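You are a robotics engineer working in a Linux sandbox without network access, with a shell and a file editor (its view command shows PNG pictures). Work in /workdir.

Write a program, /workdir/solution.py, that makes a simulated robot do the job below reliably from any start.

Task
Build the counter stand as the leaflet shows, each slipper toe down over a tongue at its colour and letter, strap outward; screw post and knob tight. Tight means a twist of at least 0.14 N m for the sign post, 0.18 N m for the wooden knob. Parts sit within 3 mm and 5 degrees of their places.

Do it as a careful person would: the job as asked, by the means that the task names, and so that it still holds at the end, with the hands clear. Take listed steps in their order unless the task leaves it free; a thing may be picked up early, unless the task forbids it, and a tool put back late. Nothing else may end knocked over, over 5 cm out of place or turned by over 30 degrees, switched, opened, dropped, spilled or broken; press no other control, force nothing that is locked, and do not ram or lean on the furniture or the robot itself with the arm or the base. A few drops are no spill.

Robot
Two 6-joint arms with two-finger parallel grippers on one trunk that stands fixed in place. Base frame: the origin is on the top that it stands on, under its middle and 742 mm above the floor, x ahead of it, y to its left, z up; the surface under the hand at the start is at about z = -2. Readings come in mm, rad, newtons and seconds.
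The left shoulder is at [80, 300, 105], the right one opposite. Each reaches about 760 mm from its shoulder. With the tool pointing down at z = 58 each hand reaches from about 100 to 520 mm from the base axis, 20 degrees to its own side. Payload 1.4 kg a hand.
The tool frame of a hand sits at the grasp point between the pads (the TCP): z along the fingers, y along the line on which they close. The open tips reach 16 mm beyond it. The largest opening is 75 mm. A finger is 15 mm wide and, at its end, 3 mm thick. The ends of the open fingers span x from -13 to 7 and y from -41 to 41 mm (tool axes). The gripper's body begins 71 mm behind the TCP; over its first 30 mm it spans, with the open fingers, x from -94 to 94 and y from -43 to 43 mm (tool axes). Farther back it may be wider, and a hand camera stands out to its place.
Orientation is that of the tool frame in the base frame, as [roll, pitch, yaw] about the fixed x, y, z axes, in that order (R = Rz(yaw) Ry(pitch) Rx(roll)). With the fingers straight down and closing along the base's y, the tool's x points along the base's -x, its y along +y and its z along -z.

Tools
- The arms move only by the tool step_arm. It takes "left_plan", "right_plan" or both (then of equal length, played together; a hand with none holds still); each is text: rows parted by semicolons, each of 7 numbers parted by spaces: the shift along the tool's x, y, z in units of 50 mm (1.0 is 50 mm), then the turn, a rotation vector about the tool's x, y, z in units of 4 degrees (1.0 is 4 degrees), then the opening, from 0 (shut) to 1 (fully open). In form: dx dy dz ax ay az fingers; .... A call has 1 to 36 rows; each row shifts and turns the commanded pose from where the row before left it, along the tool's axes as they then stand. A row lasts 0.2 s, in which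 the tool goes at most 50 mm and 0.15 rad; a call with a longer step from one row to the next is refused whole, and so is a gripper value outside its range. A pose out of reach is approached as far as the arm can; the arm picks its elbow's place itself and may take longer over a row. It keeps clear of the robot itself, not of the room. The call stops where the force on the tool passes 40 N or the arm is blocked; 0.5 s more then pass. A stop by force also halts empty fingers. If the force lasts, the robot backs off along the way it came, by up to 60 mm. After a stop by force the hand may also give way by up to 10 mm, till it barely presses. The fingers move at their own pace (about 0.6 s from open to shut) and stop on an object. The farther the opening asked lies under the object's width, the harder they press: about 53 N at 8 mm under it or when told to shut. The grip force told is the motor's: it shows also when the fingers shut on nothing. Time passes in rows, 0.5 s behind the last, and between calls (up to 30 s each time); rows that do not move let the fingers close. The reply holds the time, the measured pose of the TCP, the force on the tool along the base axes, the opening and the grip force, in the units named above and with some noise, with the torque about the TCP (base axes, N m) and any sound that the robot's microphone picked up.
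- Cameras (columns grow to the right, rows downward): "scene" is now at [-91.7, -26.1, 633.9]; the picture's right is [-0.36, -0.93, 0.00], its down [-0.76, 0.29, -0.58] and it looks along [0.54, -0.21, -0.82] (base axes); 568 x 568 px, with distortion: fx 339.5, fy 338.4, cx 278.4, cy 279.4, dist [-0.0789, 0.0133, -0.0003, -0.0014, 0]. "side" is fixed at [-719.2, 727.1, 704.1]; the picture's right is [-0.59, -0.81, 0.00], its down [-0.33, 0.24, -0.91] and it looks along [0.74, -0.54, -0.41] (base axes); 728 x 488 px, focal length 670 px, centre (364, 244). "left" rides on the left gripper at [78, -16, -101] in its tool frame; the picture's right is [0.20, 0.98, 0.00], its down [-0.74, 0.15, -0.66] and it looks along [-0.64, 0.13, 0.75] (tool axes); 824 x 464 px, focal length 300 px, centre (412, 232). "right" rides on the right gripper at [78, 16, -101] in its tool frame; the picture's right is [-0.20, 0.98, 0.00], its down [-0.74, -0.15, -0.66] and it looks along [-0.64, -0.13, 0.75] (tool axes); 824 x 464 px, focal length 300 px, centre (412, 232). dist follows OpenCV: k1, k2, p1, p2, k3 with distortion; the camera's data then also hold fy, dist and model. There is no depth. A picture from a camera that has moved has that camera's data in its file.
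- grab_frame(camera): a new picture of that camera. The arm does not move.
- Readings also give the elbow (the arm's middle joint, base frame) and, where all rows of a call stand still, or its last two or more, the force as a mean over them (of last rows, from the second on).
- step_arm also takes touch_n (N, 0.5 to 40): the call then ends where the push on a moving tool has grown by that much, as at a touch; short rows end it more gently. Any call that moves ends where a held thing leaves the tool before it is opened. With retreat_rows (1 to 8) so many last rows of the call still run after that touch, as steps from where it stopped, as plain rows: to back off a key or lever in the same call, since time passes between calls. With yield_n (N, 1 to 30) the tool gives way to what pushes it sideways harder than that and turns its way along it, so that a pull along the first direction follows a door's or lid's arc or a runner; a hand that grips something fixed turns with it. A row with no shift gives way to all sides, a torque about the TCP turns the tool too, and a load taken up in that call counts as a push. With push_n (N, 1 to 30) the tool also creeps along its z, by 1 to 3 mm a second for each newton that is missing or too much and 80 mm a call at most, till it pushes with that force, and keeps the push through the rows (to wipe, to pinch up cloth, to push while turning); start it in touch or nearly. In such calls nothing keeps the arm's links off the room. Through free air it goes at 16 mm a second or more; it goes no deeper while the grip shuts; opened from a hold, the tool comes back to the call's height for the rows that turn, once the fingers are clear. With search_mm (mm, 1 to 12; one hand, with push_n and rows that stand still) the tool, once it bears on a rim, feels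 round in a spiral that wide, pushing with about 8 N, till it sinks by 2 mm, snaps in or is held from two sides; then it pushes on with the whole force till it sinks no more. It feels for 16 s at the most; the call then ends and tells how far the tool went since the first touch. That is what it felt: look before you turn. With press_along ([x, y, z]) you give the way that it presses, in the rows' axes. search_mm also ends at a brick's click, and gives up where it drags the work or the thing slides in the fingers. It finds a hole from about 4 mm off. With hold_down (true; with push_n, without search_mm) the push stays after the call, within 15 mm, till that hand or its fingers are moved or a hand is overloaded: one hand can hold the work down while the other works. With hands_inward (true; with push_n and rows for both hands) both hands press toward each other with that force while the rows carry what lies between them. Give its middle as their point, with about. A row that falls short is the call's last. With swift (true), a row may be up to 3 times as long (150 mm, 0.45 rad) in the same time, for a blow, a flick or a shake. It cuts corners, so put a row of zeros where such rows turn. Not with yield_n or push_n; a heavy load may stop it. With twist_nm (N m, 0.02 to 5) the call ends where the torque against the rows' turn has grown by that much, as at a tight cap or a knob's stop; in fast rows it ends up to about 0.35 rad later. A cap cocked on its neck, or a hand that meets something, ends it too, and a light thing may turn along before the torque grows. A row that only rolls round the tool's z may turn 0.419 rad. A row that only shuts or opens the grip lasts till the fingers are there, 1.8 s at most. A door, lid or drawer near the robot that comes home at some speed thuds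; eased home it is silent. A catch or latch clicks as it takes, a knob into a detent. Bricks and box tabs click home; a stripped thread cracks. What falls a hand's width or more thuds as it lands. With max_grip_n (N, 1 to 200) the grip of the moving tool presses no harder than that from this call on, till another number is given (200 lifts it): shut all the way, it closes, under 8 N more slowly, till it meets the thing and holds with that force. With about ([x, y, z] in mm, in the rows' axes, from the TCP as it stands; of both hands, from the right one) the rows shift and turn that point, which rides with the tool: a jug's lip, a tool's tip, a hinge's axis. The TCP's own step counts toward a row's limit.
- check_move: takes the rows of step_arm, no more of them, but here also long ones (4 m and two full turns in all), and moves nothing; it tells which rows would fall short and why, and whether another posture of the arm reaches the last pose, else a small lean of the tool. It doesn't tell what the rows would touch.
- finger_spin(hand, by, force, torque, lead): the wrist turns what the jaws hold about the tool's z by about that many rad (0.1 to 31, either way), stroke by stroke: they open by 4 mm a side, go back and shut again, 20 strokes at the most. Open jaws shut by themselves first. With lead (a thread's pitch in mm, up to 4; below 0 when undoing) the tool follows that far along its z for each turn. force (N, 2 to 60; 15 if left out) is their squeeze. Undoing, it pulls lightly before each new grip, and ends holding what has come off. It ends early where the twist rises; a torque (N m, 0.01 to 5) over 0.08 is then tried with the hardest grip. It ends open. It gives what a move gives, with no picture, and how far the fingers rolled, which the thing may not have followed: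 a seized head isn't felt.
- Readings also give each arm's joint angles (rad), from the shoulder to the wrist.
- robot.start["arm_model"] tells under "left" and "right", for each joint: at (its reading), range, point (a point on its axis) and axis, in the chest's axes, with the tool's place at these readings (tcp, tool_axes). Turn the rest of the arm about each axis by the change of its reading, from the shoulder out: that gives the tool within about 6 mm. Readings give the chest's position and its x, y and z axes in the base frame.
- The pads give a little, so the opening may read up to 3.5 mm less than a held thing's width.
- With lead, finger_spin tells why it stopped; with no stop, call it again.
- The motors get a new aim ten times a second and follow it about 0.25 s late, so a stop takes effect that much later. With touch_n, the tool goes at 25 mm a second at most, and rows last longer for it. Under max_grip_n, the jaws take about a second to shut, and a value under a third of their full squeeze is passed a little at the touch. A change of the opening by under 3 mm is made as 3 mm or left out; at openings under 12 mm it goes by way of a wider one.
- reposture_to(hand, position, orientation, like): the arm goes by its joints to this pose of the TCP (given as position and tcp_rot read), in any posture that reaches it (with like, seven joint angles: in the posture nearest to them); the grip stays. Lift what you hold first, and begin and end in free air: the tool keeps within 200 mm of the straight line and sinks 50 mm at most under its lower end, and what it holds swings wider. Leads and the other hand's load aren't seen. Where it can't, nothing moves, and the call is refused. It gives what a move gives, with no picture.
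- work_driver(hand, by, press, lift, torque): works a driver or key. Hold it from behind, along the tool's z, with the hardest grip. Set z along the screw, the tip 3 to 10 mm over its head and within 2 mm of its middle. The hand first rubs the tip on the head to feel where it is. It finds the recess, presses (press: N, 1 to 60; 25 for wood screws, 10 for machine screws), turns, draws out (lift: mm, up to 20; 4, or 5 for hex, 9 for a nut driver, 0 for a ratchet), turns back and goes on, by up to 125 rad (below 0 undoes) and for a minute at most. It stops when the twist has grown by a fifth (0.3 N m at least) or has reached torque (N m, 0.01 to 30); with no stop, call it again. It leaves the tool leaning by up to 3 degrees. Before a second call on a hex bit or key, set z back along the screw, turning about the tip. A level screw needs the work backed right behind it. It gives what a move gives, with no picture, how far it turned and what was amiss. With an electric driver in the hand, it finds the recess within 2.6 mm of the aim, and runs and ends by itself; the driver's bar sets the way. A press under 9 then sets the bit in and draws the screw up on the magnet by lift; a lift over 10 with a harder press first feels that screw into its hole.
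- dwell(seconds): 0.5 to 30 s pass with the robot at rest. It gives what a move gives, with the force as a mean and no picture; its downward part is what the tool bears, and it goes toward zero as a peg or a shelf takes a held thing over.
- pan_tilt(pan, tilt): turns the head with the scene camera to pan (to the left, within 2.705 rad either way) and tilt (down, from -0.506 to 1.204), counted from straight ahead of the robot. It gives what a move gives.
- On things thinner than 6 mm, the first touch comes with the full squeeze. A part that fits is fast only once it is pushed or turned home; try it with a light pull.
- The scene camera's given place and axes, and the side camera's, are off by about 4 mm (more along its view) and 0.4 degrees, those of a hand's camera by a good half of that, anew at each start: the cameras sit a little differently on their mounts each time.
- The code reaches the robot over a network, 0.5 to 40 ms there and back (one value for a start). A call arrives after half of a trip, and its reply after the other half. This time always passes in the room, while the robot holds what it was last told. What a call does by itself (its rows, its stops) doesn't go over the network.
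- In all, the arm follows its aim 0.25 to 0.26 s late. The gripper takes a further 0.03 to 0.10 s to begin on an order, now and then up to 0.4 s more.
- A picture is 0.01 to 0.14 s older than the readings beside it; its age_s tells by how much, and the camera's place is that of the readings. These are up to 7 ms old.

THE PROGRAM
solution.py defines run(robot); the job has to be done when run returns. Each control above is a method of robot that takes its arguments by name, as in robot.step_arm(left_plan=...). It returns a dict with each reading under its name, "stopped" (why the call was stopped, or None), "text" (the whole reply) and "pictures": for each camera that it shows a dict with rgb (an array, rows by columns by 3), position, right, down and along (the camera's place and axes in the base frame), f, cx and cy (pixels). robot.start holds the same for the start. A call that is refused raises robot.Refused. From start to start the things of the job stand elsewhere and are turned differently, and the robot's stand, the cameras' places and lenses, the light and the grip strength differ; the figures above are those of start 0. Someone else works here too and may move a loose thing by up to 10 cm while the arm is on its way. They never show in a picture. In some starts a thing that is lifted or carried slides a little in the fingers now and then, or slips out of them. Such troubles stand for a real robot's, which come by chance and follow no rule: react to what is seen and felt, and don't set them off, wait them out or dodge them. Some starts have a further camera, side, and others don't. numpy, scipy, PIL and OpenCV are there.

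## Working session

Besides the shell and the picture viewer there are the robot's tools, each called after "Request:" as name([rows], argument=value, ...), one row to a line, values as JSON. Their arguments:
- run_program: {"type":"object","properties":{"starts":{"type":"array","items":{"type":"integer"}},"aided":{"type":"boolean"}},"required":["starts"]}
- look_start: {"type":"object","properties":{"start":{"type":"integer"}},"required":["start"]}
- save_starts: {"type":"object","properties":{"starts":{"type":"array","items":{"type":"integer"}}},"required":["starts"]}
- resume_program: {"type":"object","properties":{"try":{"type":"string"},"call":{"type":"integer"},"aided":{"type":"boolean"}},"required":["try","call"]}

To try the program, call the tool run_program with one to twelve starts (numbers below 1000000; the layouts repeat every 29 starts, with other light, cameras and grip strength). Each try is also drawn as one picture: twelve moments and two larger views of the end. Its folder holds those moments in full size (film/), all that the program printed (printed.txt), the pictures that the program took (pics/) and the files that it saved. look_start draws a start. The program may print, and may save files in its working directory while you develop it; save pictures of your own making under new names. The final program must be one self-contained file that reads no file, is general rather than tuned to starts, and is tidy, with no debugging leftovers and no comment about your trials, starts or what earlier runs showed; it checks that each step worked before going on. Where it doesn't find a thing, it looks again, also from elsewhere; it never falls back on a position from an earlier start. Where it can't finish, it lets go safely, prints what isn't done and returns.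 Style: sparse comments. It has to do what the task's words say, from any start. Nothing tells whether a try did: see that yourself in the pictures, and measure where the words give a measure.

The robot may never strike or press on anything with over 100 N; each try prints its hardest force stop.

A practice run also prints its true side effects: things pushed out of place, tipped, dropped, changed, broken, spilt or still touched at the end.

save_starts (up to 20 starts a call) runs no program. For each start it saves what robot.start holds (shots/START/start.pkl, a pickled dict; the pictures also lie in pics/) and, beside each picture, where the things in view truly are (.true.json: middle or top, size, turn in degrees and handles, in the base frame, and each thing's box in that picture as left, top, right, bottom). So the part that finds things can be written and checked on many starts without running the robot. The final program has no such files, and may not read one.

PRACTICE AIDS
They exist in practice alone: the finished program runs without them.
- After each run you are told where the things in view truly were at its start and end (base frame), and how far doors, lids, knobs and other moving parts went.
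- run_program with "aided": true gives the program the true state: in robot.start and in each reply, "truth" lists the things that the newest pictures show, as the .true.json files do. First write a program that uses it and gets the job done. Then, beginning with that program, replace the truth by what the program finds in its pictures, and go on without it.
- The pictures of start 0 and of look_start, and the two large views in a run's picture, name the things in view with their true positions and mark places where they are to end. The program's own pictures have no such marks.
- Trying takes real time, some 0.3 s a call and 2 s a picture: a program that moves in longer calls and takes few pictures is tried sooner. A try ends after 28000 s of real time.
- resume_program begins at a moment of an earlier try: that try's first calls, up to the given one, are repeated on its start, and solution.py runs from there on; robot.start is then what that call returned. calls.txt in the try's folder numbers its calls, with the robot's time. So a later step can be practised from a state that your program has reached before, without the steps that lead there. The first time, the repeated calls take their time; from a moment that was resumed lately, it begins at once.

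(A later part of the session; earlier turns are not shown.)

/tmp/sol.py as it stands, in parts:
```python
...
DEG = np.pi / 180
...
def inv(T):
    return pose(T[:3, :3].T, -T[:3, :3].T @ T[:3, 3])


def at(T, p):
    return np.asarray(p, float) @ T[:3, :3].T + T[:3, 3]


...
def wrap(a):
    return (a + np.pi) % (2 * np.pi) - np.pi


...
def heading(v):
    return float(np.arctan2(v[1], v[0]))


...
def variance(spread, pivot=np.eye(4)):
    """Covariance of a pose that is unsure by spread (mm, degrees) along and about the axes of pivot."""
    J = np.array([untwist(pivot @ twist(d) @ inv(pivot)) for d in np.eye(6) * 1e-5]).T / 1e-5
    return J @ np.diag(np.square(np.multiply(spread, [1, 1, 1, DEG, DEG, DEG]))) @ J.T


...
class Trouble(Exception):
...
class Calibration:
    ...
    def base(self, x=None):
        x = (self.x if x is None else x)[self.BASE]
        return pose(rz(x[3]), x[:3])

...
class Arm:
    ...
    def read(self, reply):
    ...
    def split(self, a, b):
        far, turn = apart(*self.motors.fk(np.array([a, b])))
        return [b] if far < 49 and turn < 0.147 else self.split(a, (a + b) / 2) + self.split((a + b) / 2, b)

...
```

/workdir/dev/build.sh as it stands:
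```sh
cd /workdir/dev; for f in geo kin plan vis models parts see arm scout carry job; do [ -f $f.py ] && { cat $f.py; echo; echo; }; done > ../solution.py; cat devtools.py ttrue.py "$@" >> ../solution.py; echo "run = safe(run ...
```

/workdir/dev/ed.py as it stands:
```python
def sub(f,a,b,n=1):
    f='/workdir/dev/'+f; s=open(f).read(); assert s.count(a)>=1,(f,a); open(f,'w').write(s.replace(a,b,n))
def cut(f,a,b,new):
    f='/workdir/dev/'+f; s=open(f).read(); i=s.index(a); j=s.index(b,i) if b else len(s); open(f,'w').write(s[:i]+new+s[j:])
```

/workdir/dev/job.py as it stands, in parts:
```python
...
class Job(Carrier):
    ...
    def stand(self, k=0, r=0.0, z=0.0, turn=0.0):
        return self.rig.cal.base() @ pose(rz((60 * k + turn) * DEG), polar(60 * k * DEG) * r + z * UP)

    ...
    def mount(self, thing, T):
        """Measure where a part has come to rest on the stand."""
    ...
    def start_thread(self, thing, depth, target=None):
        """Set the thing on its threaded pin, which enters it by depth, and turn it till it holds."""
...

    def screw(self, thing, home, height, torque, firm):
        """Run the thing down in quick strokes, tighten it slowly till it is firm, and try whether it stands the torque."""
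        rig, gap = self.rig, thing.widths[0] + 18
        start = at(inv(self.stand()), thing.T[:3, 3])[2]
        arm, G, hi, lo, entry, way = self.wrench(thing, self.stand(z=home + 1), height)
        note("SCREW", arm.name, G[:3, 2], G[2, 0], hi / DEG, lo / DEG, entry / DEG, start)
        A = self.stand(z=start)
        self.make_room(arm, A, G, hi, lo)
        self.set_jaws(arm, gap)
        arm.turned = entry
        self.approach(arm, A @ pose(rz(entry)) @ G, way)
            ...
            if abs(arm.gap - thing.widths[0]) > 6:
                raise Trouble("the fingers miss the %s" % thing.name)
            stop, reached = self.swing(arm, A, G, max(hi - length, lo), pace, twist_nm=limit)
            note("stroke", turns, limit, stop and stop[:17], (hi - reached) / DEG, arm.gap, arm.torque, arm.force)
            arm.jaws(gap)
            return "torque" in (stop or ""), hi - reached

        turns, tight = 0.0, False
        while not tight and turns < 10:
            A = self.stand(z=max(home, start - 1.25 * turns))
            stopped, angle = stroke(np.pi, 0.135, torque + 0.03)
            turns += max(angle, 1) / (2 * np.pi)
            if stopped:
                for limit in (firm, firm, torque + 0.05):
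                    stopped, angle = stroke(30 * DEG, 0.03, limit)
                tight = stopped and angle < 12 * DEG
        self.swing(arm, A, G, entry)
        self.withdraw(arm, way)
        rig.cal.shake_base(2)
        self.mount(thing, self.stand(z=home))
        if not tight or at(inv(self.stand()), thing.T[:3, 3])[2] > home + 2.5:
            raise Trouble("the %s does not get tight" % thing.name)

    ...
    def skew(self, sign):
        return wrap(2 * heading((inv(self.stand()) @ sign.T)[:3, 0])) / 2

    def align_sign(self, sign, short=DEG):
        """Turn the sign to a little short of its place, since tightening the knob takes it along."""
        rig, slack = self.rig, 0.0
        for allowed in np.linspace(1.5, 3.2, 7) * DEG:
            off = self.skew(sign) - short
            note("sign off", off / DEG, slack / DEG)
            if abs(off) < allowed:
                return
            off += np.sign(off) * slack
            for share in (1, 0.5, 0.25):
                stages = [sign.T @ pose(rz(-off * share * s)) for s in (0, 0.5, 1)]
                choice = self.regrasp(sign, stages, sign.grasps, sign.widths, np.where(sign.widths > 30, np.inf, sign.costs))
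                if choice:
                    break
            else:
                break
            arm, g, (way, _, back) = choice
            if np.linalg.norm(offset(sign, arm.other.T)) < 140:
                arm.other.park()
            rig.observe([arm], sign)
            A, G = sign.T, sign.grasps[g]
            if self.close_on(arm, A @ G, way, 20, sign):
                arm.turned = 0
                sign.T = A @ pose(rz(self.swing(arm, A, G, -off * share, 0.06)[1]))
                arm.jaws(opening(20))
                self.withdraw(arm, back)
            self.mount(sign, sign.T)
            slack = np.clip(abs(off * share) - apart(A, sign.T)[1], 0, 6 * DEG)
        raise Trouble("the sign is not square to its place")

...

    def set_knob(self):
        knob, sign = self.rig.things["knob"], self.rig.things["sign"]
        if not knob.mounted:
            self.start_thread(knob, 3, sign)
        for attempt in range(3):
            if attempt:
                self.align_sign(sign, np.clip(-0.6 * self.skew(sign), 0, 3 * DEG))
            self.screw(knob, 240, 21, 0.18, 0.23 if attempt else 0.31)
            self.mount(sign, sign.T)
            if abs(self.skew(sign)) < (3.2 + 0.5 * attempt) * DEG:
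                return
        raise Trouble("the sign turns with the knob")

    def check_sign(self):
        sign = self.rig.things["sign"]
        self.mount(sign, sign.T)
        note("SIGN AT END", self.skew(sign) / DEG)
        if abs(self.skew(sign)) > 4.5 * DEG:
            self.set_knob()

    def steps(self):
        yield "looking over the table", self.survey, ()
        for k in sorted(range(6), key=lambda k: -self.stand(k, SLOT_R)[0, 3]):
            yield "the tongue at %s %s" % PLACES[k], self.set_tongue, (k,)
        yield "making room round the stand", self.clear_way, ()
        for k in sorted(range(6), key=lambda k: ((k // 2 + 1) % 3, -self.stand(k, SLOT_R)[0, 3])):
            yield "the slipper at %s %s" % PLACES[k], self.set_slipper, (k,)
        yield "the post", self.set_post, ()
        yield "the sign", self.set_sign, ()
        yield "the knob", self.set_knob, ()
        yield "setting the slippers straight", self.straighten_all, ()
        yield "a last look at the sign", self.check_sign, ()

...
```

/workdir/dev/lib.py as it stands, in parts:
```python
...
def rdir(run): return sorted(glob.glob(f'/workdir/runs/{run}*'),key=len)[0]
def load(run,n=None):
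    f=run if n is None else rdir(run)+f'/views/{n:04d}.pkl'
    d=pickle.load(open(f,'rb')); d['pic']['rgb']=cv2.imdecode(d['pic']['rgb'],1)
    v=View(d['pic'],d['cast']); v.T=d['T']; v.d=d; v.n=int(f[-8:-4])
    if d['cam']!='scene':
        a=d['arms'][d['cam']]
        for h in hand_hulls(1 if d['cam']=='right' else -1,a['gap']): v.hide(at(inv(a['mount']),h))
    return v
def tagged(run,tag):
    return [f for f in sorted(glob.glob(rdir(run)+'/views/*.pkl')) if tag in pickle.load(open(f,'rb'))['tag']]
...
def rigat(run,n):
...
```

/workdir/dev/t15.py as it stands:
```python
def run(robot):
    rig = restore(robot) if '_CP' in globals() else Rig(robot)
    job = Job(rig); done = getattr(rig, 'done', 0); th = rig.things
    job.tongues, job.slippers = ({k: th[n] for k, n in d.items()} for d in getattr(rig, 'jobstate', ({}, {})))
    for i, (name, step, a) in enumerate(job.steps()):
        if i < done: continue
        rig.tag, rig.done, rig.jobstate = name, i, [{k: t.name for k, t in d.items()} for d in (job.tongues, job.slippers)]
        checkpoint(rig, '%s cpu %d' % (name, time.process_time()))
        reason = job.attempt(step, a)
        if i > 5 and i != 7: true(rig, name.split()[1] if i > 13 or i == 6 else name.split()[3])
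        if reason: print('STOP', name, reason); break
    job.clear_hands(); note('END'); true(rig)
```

```bash
cd /workdir/dev; cat lib.py | head -60; grep -n "def fit\b" -A14 arm.py; grep -n "def observe" -A16 arm.py scout.py; ls ../runs/059_start237/views | tail -60 | tr '\n' ' '
```

```text
import os,sys,pickle,glob,time
for _f in 'geo kin plan vis models parts see arm scout carry job'.split():
    _p=f'/workdir/dev/{_f}.py'
    if os.path.exists(_p): exec(compile(open(_p).read(),_p,'exec'))
from PIL import Image
np.set_printoptions(precision=2,suppress=True,linewidth=170)
def save(a,name='a'):
    Image.fromarray(np.clip(a,0,255).astype(np.uint8)).save(f'/workdir/v/{name}.jpg',quality=92)
def tile(ims,cols):
    h=max(i.shape[0] for i in ims);w=max(i.shape[1] for i in ims)
    M=np.zeros(((len(ims)+cols-1)//cols*h,cols*w,3),np.uint8)
    for k,i in enumerate(ims):
        if i.ndim==2: i=np.dstack([i]*3)
        M[k//cols*h:k//cols*h+i.shape[0],k%cols*w:k%cols*w+i.shape[1]]=np.clip(i,0,255)
    return M
def tget(tr,n): return [t for t in tr if n in t['name']]
def tpose(t): return pose(rz(t['yaw']*DEG),t['centre'])
def draw(v,fit=None,k=0,C=None,outline=None,T=None,S=1,img=None,col=(0,255,0)):
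    im=cv2.resize(np.clip(v.rgb*np.where(v.hidden,.8,1)[...,None],0,255).astype(np.uint8),None,fx=S,fy=S,interpolation=cv2.INTER_CUBIC) if img is None else img
    C=v.T if C is None else C
    if T is None and fit is not None: T=fit.T
    def dots(uv,c):
        for u in np.clip((uv+.5)*S-.5,-99,9999): cv2.circle(im,tuple(u.round().astype(int)),1 if S>1 else 0,c,-1)
    if outline:
        M=inv(C)@T
        for g in outline(inv(M)[:3,3]): dots(v.pixels(at(M,g[1])),col)
    if fit is not None: dots(fit.hits,(255,0,0))
    return im
def rdir(run): return sorted(glob.glob(f'/workdir/runs/{run}*'),key=len)[0]
def load(run,n=None):
    f=run if n is None else rdir(run)+f'/views/{n:04d}.pkl'
    d=pickle.load(open(f,'rb')); d['pic']['rgb']=cv2.imdecode(d['pic']['rgb'],1)
    v=View(d['pic'],d['cast']); v.T=d['T']; v.d=d; v.n=int(f[-8:-4])
    if d['cam']!='scene':
        a=d['arms'][d['cam']]
        for h in hand_hulls(1 if d['cam']=='right' else -1,a['gap']): v.hide(at(inv(a['mount']),h))
    return v
def tagged(run,tag):
    return [f for f in sorted(glob.glob(rdir(run)+'/views/*.pkl')) if tag in pickle.load(open(f,'rb'))['tag']]
def sends(run):
    f=open(rdir(run)+'/sends.pkl','rb'); S=[]
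    while True:
        try: S.append(pickle.load(f))
        except EOFError: return S
def plot(series,w=400,h=260,title=''):
    im=np.full((h,w,3),255,np.uint8); X=np.concatenate([s[0] for s in series]);Y=np.concatenate([s[1] for s in series])
    x0,x1,y0,y1=X.min(),X.max()+1e-9,Y.min(),Y.max()+1e-9
    f=lambda x,y:(int(30+(x-x0)/(x1-x0)*(w-40)),int(h-18-(y-y0)/(y1-y0)*(h-36)))
    if y0<0<y1: cv2.line(im,f(x0,0),f(x1,0),(180,180,180))
    for k,s in enumerate(series):
        for x,y in zip(*s[:2]): cv2.circle(im,f(x,y),2,[(255,0,0),(0,0,255),(0,160,0),(200,120,0),(160,0,160),(0,160,160)][k%6],-1)
    for t,p in ((title,(w//3,12)),('%.3g'%y1,(0,20)),('%.3g'%y0,(0,h-20)),('%.3g'%x0,(25,h-3)),('%.3g'%x1,(w-45,h-3))): cv2.putText(im,t,p,0,.38,(0,0,0))
    return im

_TH={}
def mk(k,s):
    if k not in _TH: _TH[k]=Rack([]) if k=='rack' else Tongue(k) if 'tongue' in k else Slipper(k,k.split()[0]) if ' ' in k else globals()[k.capitalize()]()
    t=_TH[k]
    if s.get('foot'): t.shape(t.model(t.colour,s['foot']))
    return t
501:    def fit(self, thing, view, guess, prior, reach=6):
502-        names = [t.name for t in (thing, *thing.seats)]
503-        return Fit(self.screened(thing.outline, guess, view, names, thing.colour), view, guess, prior, reach)
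504-
505-    def loosen(self, thing, spread, pivot=np.eye(4)):
506-        """Take the thing's pose as unsure: about the TCP if it is held, else about pivot."""
507-        if thing.hand:
508-            self.cal.reset(self.cal.HELD, variance(spread, inv(thing.grip)))
509-        else:
510-            self.cal.reset(self.cal.RESTING, variance(spread, pivot))
511-            self.resting = thing
512-
513-    def update(self, view, place, fit, floor=0.0, gate=60):
514-        cal, before = self.cal, inv(self.cal.base())
515-        ok = cal.update(lambda x: inv(view.arm.camera(x)) @ place(x), inv(view.T) @ fit.T, fit, floor, gate)
arm.py:571:    def observe(self, arms, *things):
arm.py-572-        """Look through the hands' cameras; tells for each thing whether it showed about where it was expected."""
arm.py-573-        views = [arm.look() for arm in arms]
arm.py-574-        for view in views:
arm.py-575-            self.sight_base(view)
arm.py-576-        return [any([self.sight(thing, view).ok for view in views]) for thing in things]
arm.py-577-
arm.py-578-    def calibrate(self, arm, count=6):
arm.py-579-        points, used = at(self.cal.base(), ring(70, 0, 6)[0]), []
arm.py-580-        for _ in range(count + 4):
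arm.py-581-            q, C = arm.viewpoints(points, 190, 420, 25, 90, count=20000)
arm.py-582-            away = C[:, :3, 3] - self.cal.base()[:3, 3]
arm.py-583-            cost = np.linalg.norm(away, axis=1) + 0.5 * np.hypot(away[:, 0], away[:, 1]) + 0.1 * travel(q, arm.q)
arm.py-584-            if used:
arm.py-585-                cost -= 130 * np.min([np.linalg.norm((q - u) * [1, 1.5, 1.5, 1, 1, 0.7], axis=1) for u in used], 0)
arm.py-586-            if arm.take_best(q, cost, 45 if len(used) < 2 else 30) and self.sight_base(arm.look(), True):
arm.py-587-                used.append(arm.q)
0748.pkl 0749.pkl 0751.pkl 0755.pkl 0756.pkl 0766.pkl 0771.pkl 0777.pkl 0778.pkl 0789.pkl 0792.pkl 0795.pkl 0799.pkl 0800.pkl 0809.pkl 0810.pkl 0812.pkl 0813.pkl 0818.pkl 0819.pkl 0828.pkl 0919.pkl 0920.pkl 0921.pkl 0922.pkl 0925.pkl 0932.pkl 0933.pkl 0936.pkl 0956.pkl 0957.pkl 0958.pkl 0959.pkl 0964.pkl 0967.pkl 0970.pkl 0973.pkl 0976.pkl 0979.pkl 0982.pkl 0985.pkl 0986.pkl 0990.pkl 0991.pkl 0995.pkl 0996.pkl 0999.pkl 1000.pkl 1003.pkl 1004.pkl 1008.pkl 1009.pkl 1012.pkl 1015.pkl 1018.pkl 1021.pkl 1024.pkl 1025.pkl 1026.pkl 1029.pkl 
```

```bash
cd /workdir/dev; sed -n 60,100p lib.py; cat > q7.py <<'EOF'
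from lib import *
def note(*a): pass
for run in sys.argv[1:]:
    T=dict((int(l.split()[0]),l.split()[1]) for l in open(rdir(run)+'/calls.txt') if l.split()[0].isdigit())
    print(run, [l.split()[:2] for l in open(rdir(run)+'/log.txt').read().split('the knob cpu')[1].split('\n') if l.split()[1:2] in (['seat'],['thread'],['SCREW'],['TAKE'],['feel'])])
    for f in tagged(run,'the knob'):
        v=load(f)
        if v.d['cam']=='scene': continue
        rig=rigat(run,v.n); s=rig.things['sign']; B=rig.cal.base()
        fit=Fit(s.outline,v,s.T,variance([4,4,4,1,1,5]),10)
        if fit.met>40: print('  ',v.n,T[v.n],v.d['cam'],'met %d share %.2f skew %.1f'%(fit.met,fit.share,wrap(2*heading((inv(B)@fit.T)[:3,0]))/2/DEG))
EOF
python3 q7.py 059_start237 054_start212 054_start217
```

```text
    return t
def placed(v,k):
    s=v.d['things'][k]; return v.d['arms'][s['hand']]['T']@s['grip'] if s['hand'] else s['T']
def show(run,ns,names=(),cols=2,name='a',scale=1):
    ims=[]
    for n in ns:
        v=load(run,n); im=draw(v,outline=base_outline([]),T=v.d['base'])
        for k in names: im=draw(v,outline=mk(k,v.d['things'][k]).outline,T=placed(v,k),img=im)
        cv2.putText(im,'%d %s'%(n,v.d['cam']),(5,18),0,.6,(255,255,0),2); ims.append(cv2.resize(im,None,fx=scale,fy=scale,interpolation=cv2.INTER_AREA))
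    save(tile(ims,cols),name)
def zoom(run,ns,names,centre,half=70,S=4,cols=2,name='a',raw=False):
    ims=[]
    for n in ns:
        v=load(run,n); im=draw(v,S=S) if raw else draw(v,outline=base_outline([]),T=v.d['base'],S=S)
        for k in names: im=draw(v,outline=mk(k,v.d['things'][k]).outline,T=placed(v,k),img=im,S=S)
        c=np.clip(v.project(centre(v)).round().astype(int),half,[v.w-half,v.h-half])
        im=im[(c[1]-half)*S:(c[1]+half)*S,(c[0]-half)*S:(c[0]+half)*S].copy()
        cv2.putText(im,'%d %s'%(n,v.d['cam']),(5,18),0,.6,(255,255,0),2); ims.append(im)
    save(tile(ims,cols),name)
def cpload(run,n): return pickle.load(open(rdir(run)+f'/cp{n}.pkl','rb'))
def rigat(run,n):
    d=cpload(run,n); st=pickle.load(open('/workdir/shots/0/start.pkl','rb'))
    class R: start=st; Refused=KeyError
    rig=Rig(R); vars(rig.cal).update(d['cal']); vars(rig).update(d['rig'])
    for a,s in zip(rig.arms,d['arms']): vars(a.drive).update(s.pop('drive')); vars(a).update(s); a.set_limits(); a.chain.stance=a.stance()
    for k,s in d['things'].items():
        kind,hand=s.pop('kind'),s.pop('hand'); t=rig.things[k]; seats=s.pop('seats'); s.pop('misses',0); vars(t).update(s)
        if kind=='Slipper': t.wear(t.foot)
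        if kind=='Rack': t.fill({rig.things[n]:T for n,T in seats.items()})
        if hand: t.hand=rig.arms[hand=='right']; t.hand.held=t
    job=Job(rig); job.tongues,job.slippers=({k:rig.things[n] for k,n in d.items()} for d in getattr(rig,'jobstate',({},{})))
    return rig,job

def rigview(run,n,_c={}):
    if run not in _c: _c[run]=rigat(run,max(int(os.path.basename(f)[2:-4]) for f in glob.glob(rdir(run)+'/cp*.pkl')))
    rig,job=_c[run]; v=load(run,n); d=v.d
    class A: pass
    arms={}
    for a in rig.arms:
        x=arms[a.name]=A(); s=d['arms'][a.name]; x.name=a.name; x.T=s['T']; x.b=arm_balls(a.chain,s['q'],hand_balls(s['gap']))
    for k,s in d['things'].items():
059_start237 [['1410.0', 'TAKE'], ['1455.1', 'TAKE'], ['1511.0', 'TAKE'], ['1540.6', 'feel'], ['1552.4', 'seat'], ['1559.8', 'thread'], ['1568.9', 'SCREW'], ['1871.6', 'SCREW']]Traceback (most recent call last):
  File "/workdir/dev/q7.py", line 9, in <module>
    rig=rigat(run,v.n); s=rig.things['sign']; B=rig.cal.base()
  File "/workdir/dev/lib.py", line 81, in rigat
    d=cpload(run,n); st=pickle.load(open('/workdir/shots/0/start.pkl','rb'))
  File "/workdir/dev/lib.py", line 79, in cpload
    def cpload(run,n): return pickle.load(open(rdir(run)+f'/cp{n}.pkl','rb'))
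                                          ~~~~^^^^^^^^^^^^^^^^^^^^^^^^^^^^^^
FileNotFoundError: [Errno 2] No such file or directory: '/workdir/runs/059_start237/cp756.pkl'
```

```bash
cd /workdir/dev; sed -i "s/rig=rigat(run,v.n); s=rig.things\['sign'\]; B=rig.cal.base()/s=mk('sign',{}); s.T=v.d['things']['sign']['T']; B=v.d['base']/" q7.py; python3 q7.py 059_start237 054_start212 054_start217
```

```text
059_start237 [['1410.0', 'TAKE'], ['1455.1', 'TAKE'], ['1511.0', 'TAKE'], ['1540.6', 'feel'], ['1552.4', 'seat'], ['1559.8', 'thread'], ['1568.9', 'SCREW'], ['1871.6', 'SCREW']]
   809 1538.5 left met 67 share 0.88 skew 0.1
   810 1538.6 right met 132 share 0.97 skew 0.1
   812 1540.6 left met 80 share 0.99 skew 1.2
   813 1540.7 right met 132 share 0.98 skew -0.0
   818 1552.4 left met 86 share 0.96 skew -1.0
   819 1552.5 right met 133 share 0.98 skew -1.5
   828 1571.2 left met 86 share 0.91 skew -1.5
   919 1856.7 left met 95 share 0.94 skew -3.7
   920 1856.7 right met 134 share 0.98 skew -3.7
   921 1856.9 left met 96 share 0.95 skew -3.7
   922 1856.9 right met 134 share 0.98 skew -3.6
   925 1860.4 left met 99 share 0.65 skew -3.6
   932 1871.6 left met 140 share 0.92 skew 1.9
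   933 1871.6 right met 131 share 0.96 skew 1.7
   936 1874.9 left met 106 share 0.97 skew 2.1
   956 1905.8 left met 102 share 0.98 skew -3.5
   957 1905.9 right met 134 share 0.98 skew -3.5
   958 1906.1 left met 102 share 0.98 skew -3.6
   959 1906.1 right met 134 share 0.98 skew -3.4
054_start212 [['1342.0', 'TAKE'], ['1368.2', 'feel'], ['1377.9', 'seat'], ['1383.8', 'thread'], ['1391.0', 'SCREW'], ['1701.7', 'SCREW'], ['1760.5', 'SCREW']]
   692 1365.4 left met 94 share 0.95 skew 0.2
   693 1365.5 right met 143 share 0.95 skew -0.7
   695 1368.2 left met 85 share 0.80 skew 0.1
   696 1368.3 right met 146 share 0.97 skew -0.7
   700 1377.9 left met 85 share 0.75 skew -0.2
   701 1378.0 right met 146 share 0.96 skew -0.5
   803 1688.9 left met 117 share 0.95 skew -4.0
   807 1692.6 left met 147 share 0.97 skew -3.7
   813 1701.7 left met 145 share 0.96 skew 1.4
   843 1744.1 left met 134 share 0.89 skew -4.1
   846 1751.4 left met 146 share 0.96 skew -3.6
   852 1760.5 left met 144 share 0.95 skew 1.9
   882 1800.6 left met 120 share 0.79 skew -3.9
054_start217 [['1612.9', 'TAKE'], ['1651.6', 'feel'], ['1661.1', 'seat'], ['1667.4', 'thread'], ['1674.9', 'SCREW'], ['1996.2', 'SCREW']]
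   855 1649.4 right met 88 share 0.94 skew -0.0
   856 1649.4 left met 108 share 0.93 skew -0.3
   858 1651.6 right met 102 share 0.93 skew -0.0
   859 1651.6 left met 109 share 0.94 skew -0.2
   863 1661.2 right met 111 share 0.93 skew -0.2
   864 1661.2 left met 104 share 0.88 skew -0.3
   875 1685.7 right met 98 share 0.92 skew -0.0
   964 1971.8 right met 114 share 0.98 skew -3.5
   966 1972.0 right met 112 share 0.97 skew -3.5
   971 1985.1 left met 54 share 0.97 skew -3.3
   978 1996.2 left met 53 share 0.96 skew 1.6
   984 2009.6 right met 111 share 0.95 skew 0.9
   1005 2039.9 right met 113 share 0.97 skew -3.9
   1007 2040.2 right met 112 share 0.96 skew -4.0
```

```bash
cd /workdir/dev; cat > e.py <<'EOF'
from ed import *
sub('job.py', '''    def screw(self, thing, home, height, torque, firm):
        """Run the thing down in quick strokes, tighten it slowly till it is firm, and try whether it stands the torque."""
''', '''    def screw(self, thing, home, height, torque, firm, pause=None):
        """Run the thing down in quick strokes, tighten it slowly till it is firm, and try whether it stands the torque.
        With pause, leave off after so many turns."""
''')
sub('job.py', "while not tight and turns < 10:", "while not tight and turns < (pause or 10):")
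sub('job.py', '''        self.mount(thing, self.stand(z=home))
        if not tight or at(inv(self.stand()), thing.T[:3, 3])[2] > home + 2.5:
''', '''        self.mount(thing, A if pause else self.stand(z=home))
        if not pause and (not tight or at(inv(self.stand()), thing.T[:3, 3])[2] > home + 2.5):
''')
cut('job.py', '    def set_knob(self):', '    def steps(self):', '''    def set_knob(self):
        """The loose sign creeps round while the knob is run down, so it is checked before the last turn clamps it."""
        knob, sign = self.rig.things["knob"], self.rig.things["sign"]
        if not knob.mounted:
            self.start_thread(knob, 3, sign)
            self.screw(knob, 240, 21, 0.18, 0.31, pause=5)
        if not self.sign_within(-1.5, 2.8):
            self.align_sign(sign)
        self.screw(knob, 240, 21, 0.18, 0.31)
        if not self.sign_within(-5, 3.7):
            raise Trouble("the sign turns with the knob")

    def sign_within(self, low, high):
        sign = self.rig.things["sign"]
        self.mount(sign, sign.T)
        note("SIGN AT", low, self.skew(sign) / DEG)
        return low < self.skew(sign) / DEG < high

    def check_sign(self):
        if not self.sign_within(-5, 4.5):
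            self.set_knob()

''')
sub('job.py', "def align_sign(self, sign, short=DEG):", "def align_sign(self, sign):")
sub('job.py', "off = self.skew(sign) - short", "off = self.skew(sign) - DEG")
EOF
python3 e.py; python3 final.py /tmp/sol.py; sh build.sh t15.py
```

```text
unused local squash {'share', 'G'}
unused local gripped {'G'}
unused local through {'aim'}
unused attrs set()
unused consts {'COLOR_RGB2HSV', 'MORPH_TOPHAT', 'INTER_NEAREST', 'INTER_LINEAR', 'TCP', 'BORDER_REPLICATE'}
2988 lines; longest 130 ; over 130: 0
```

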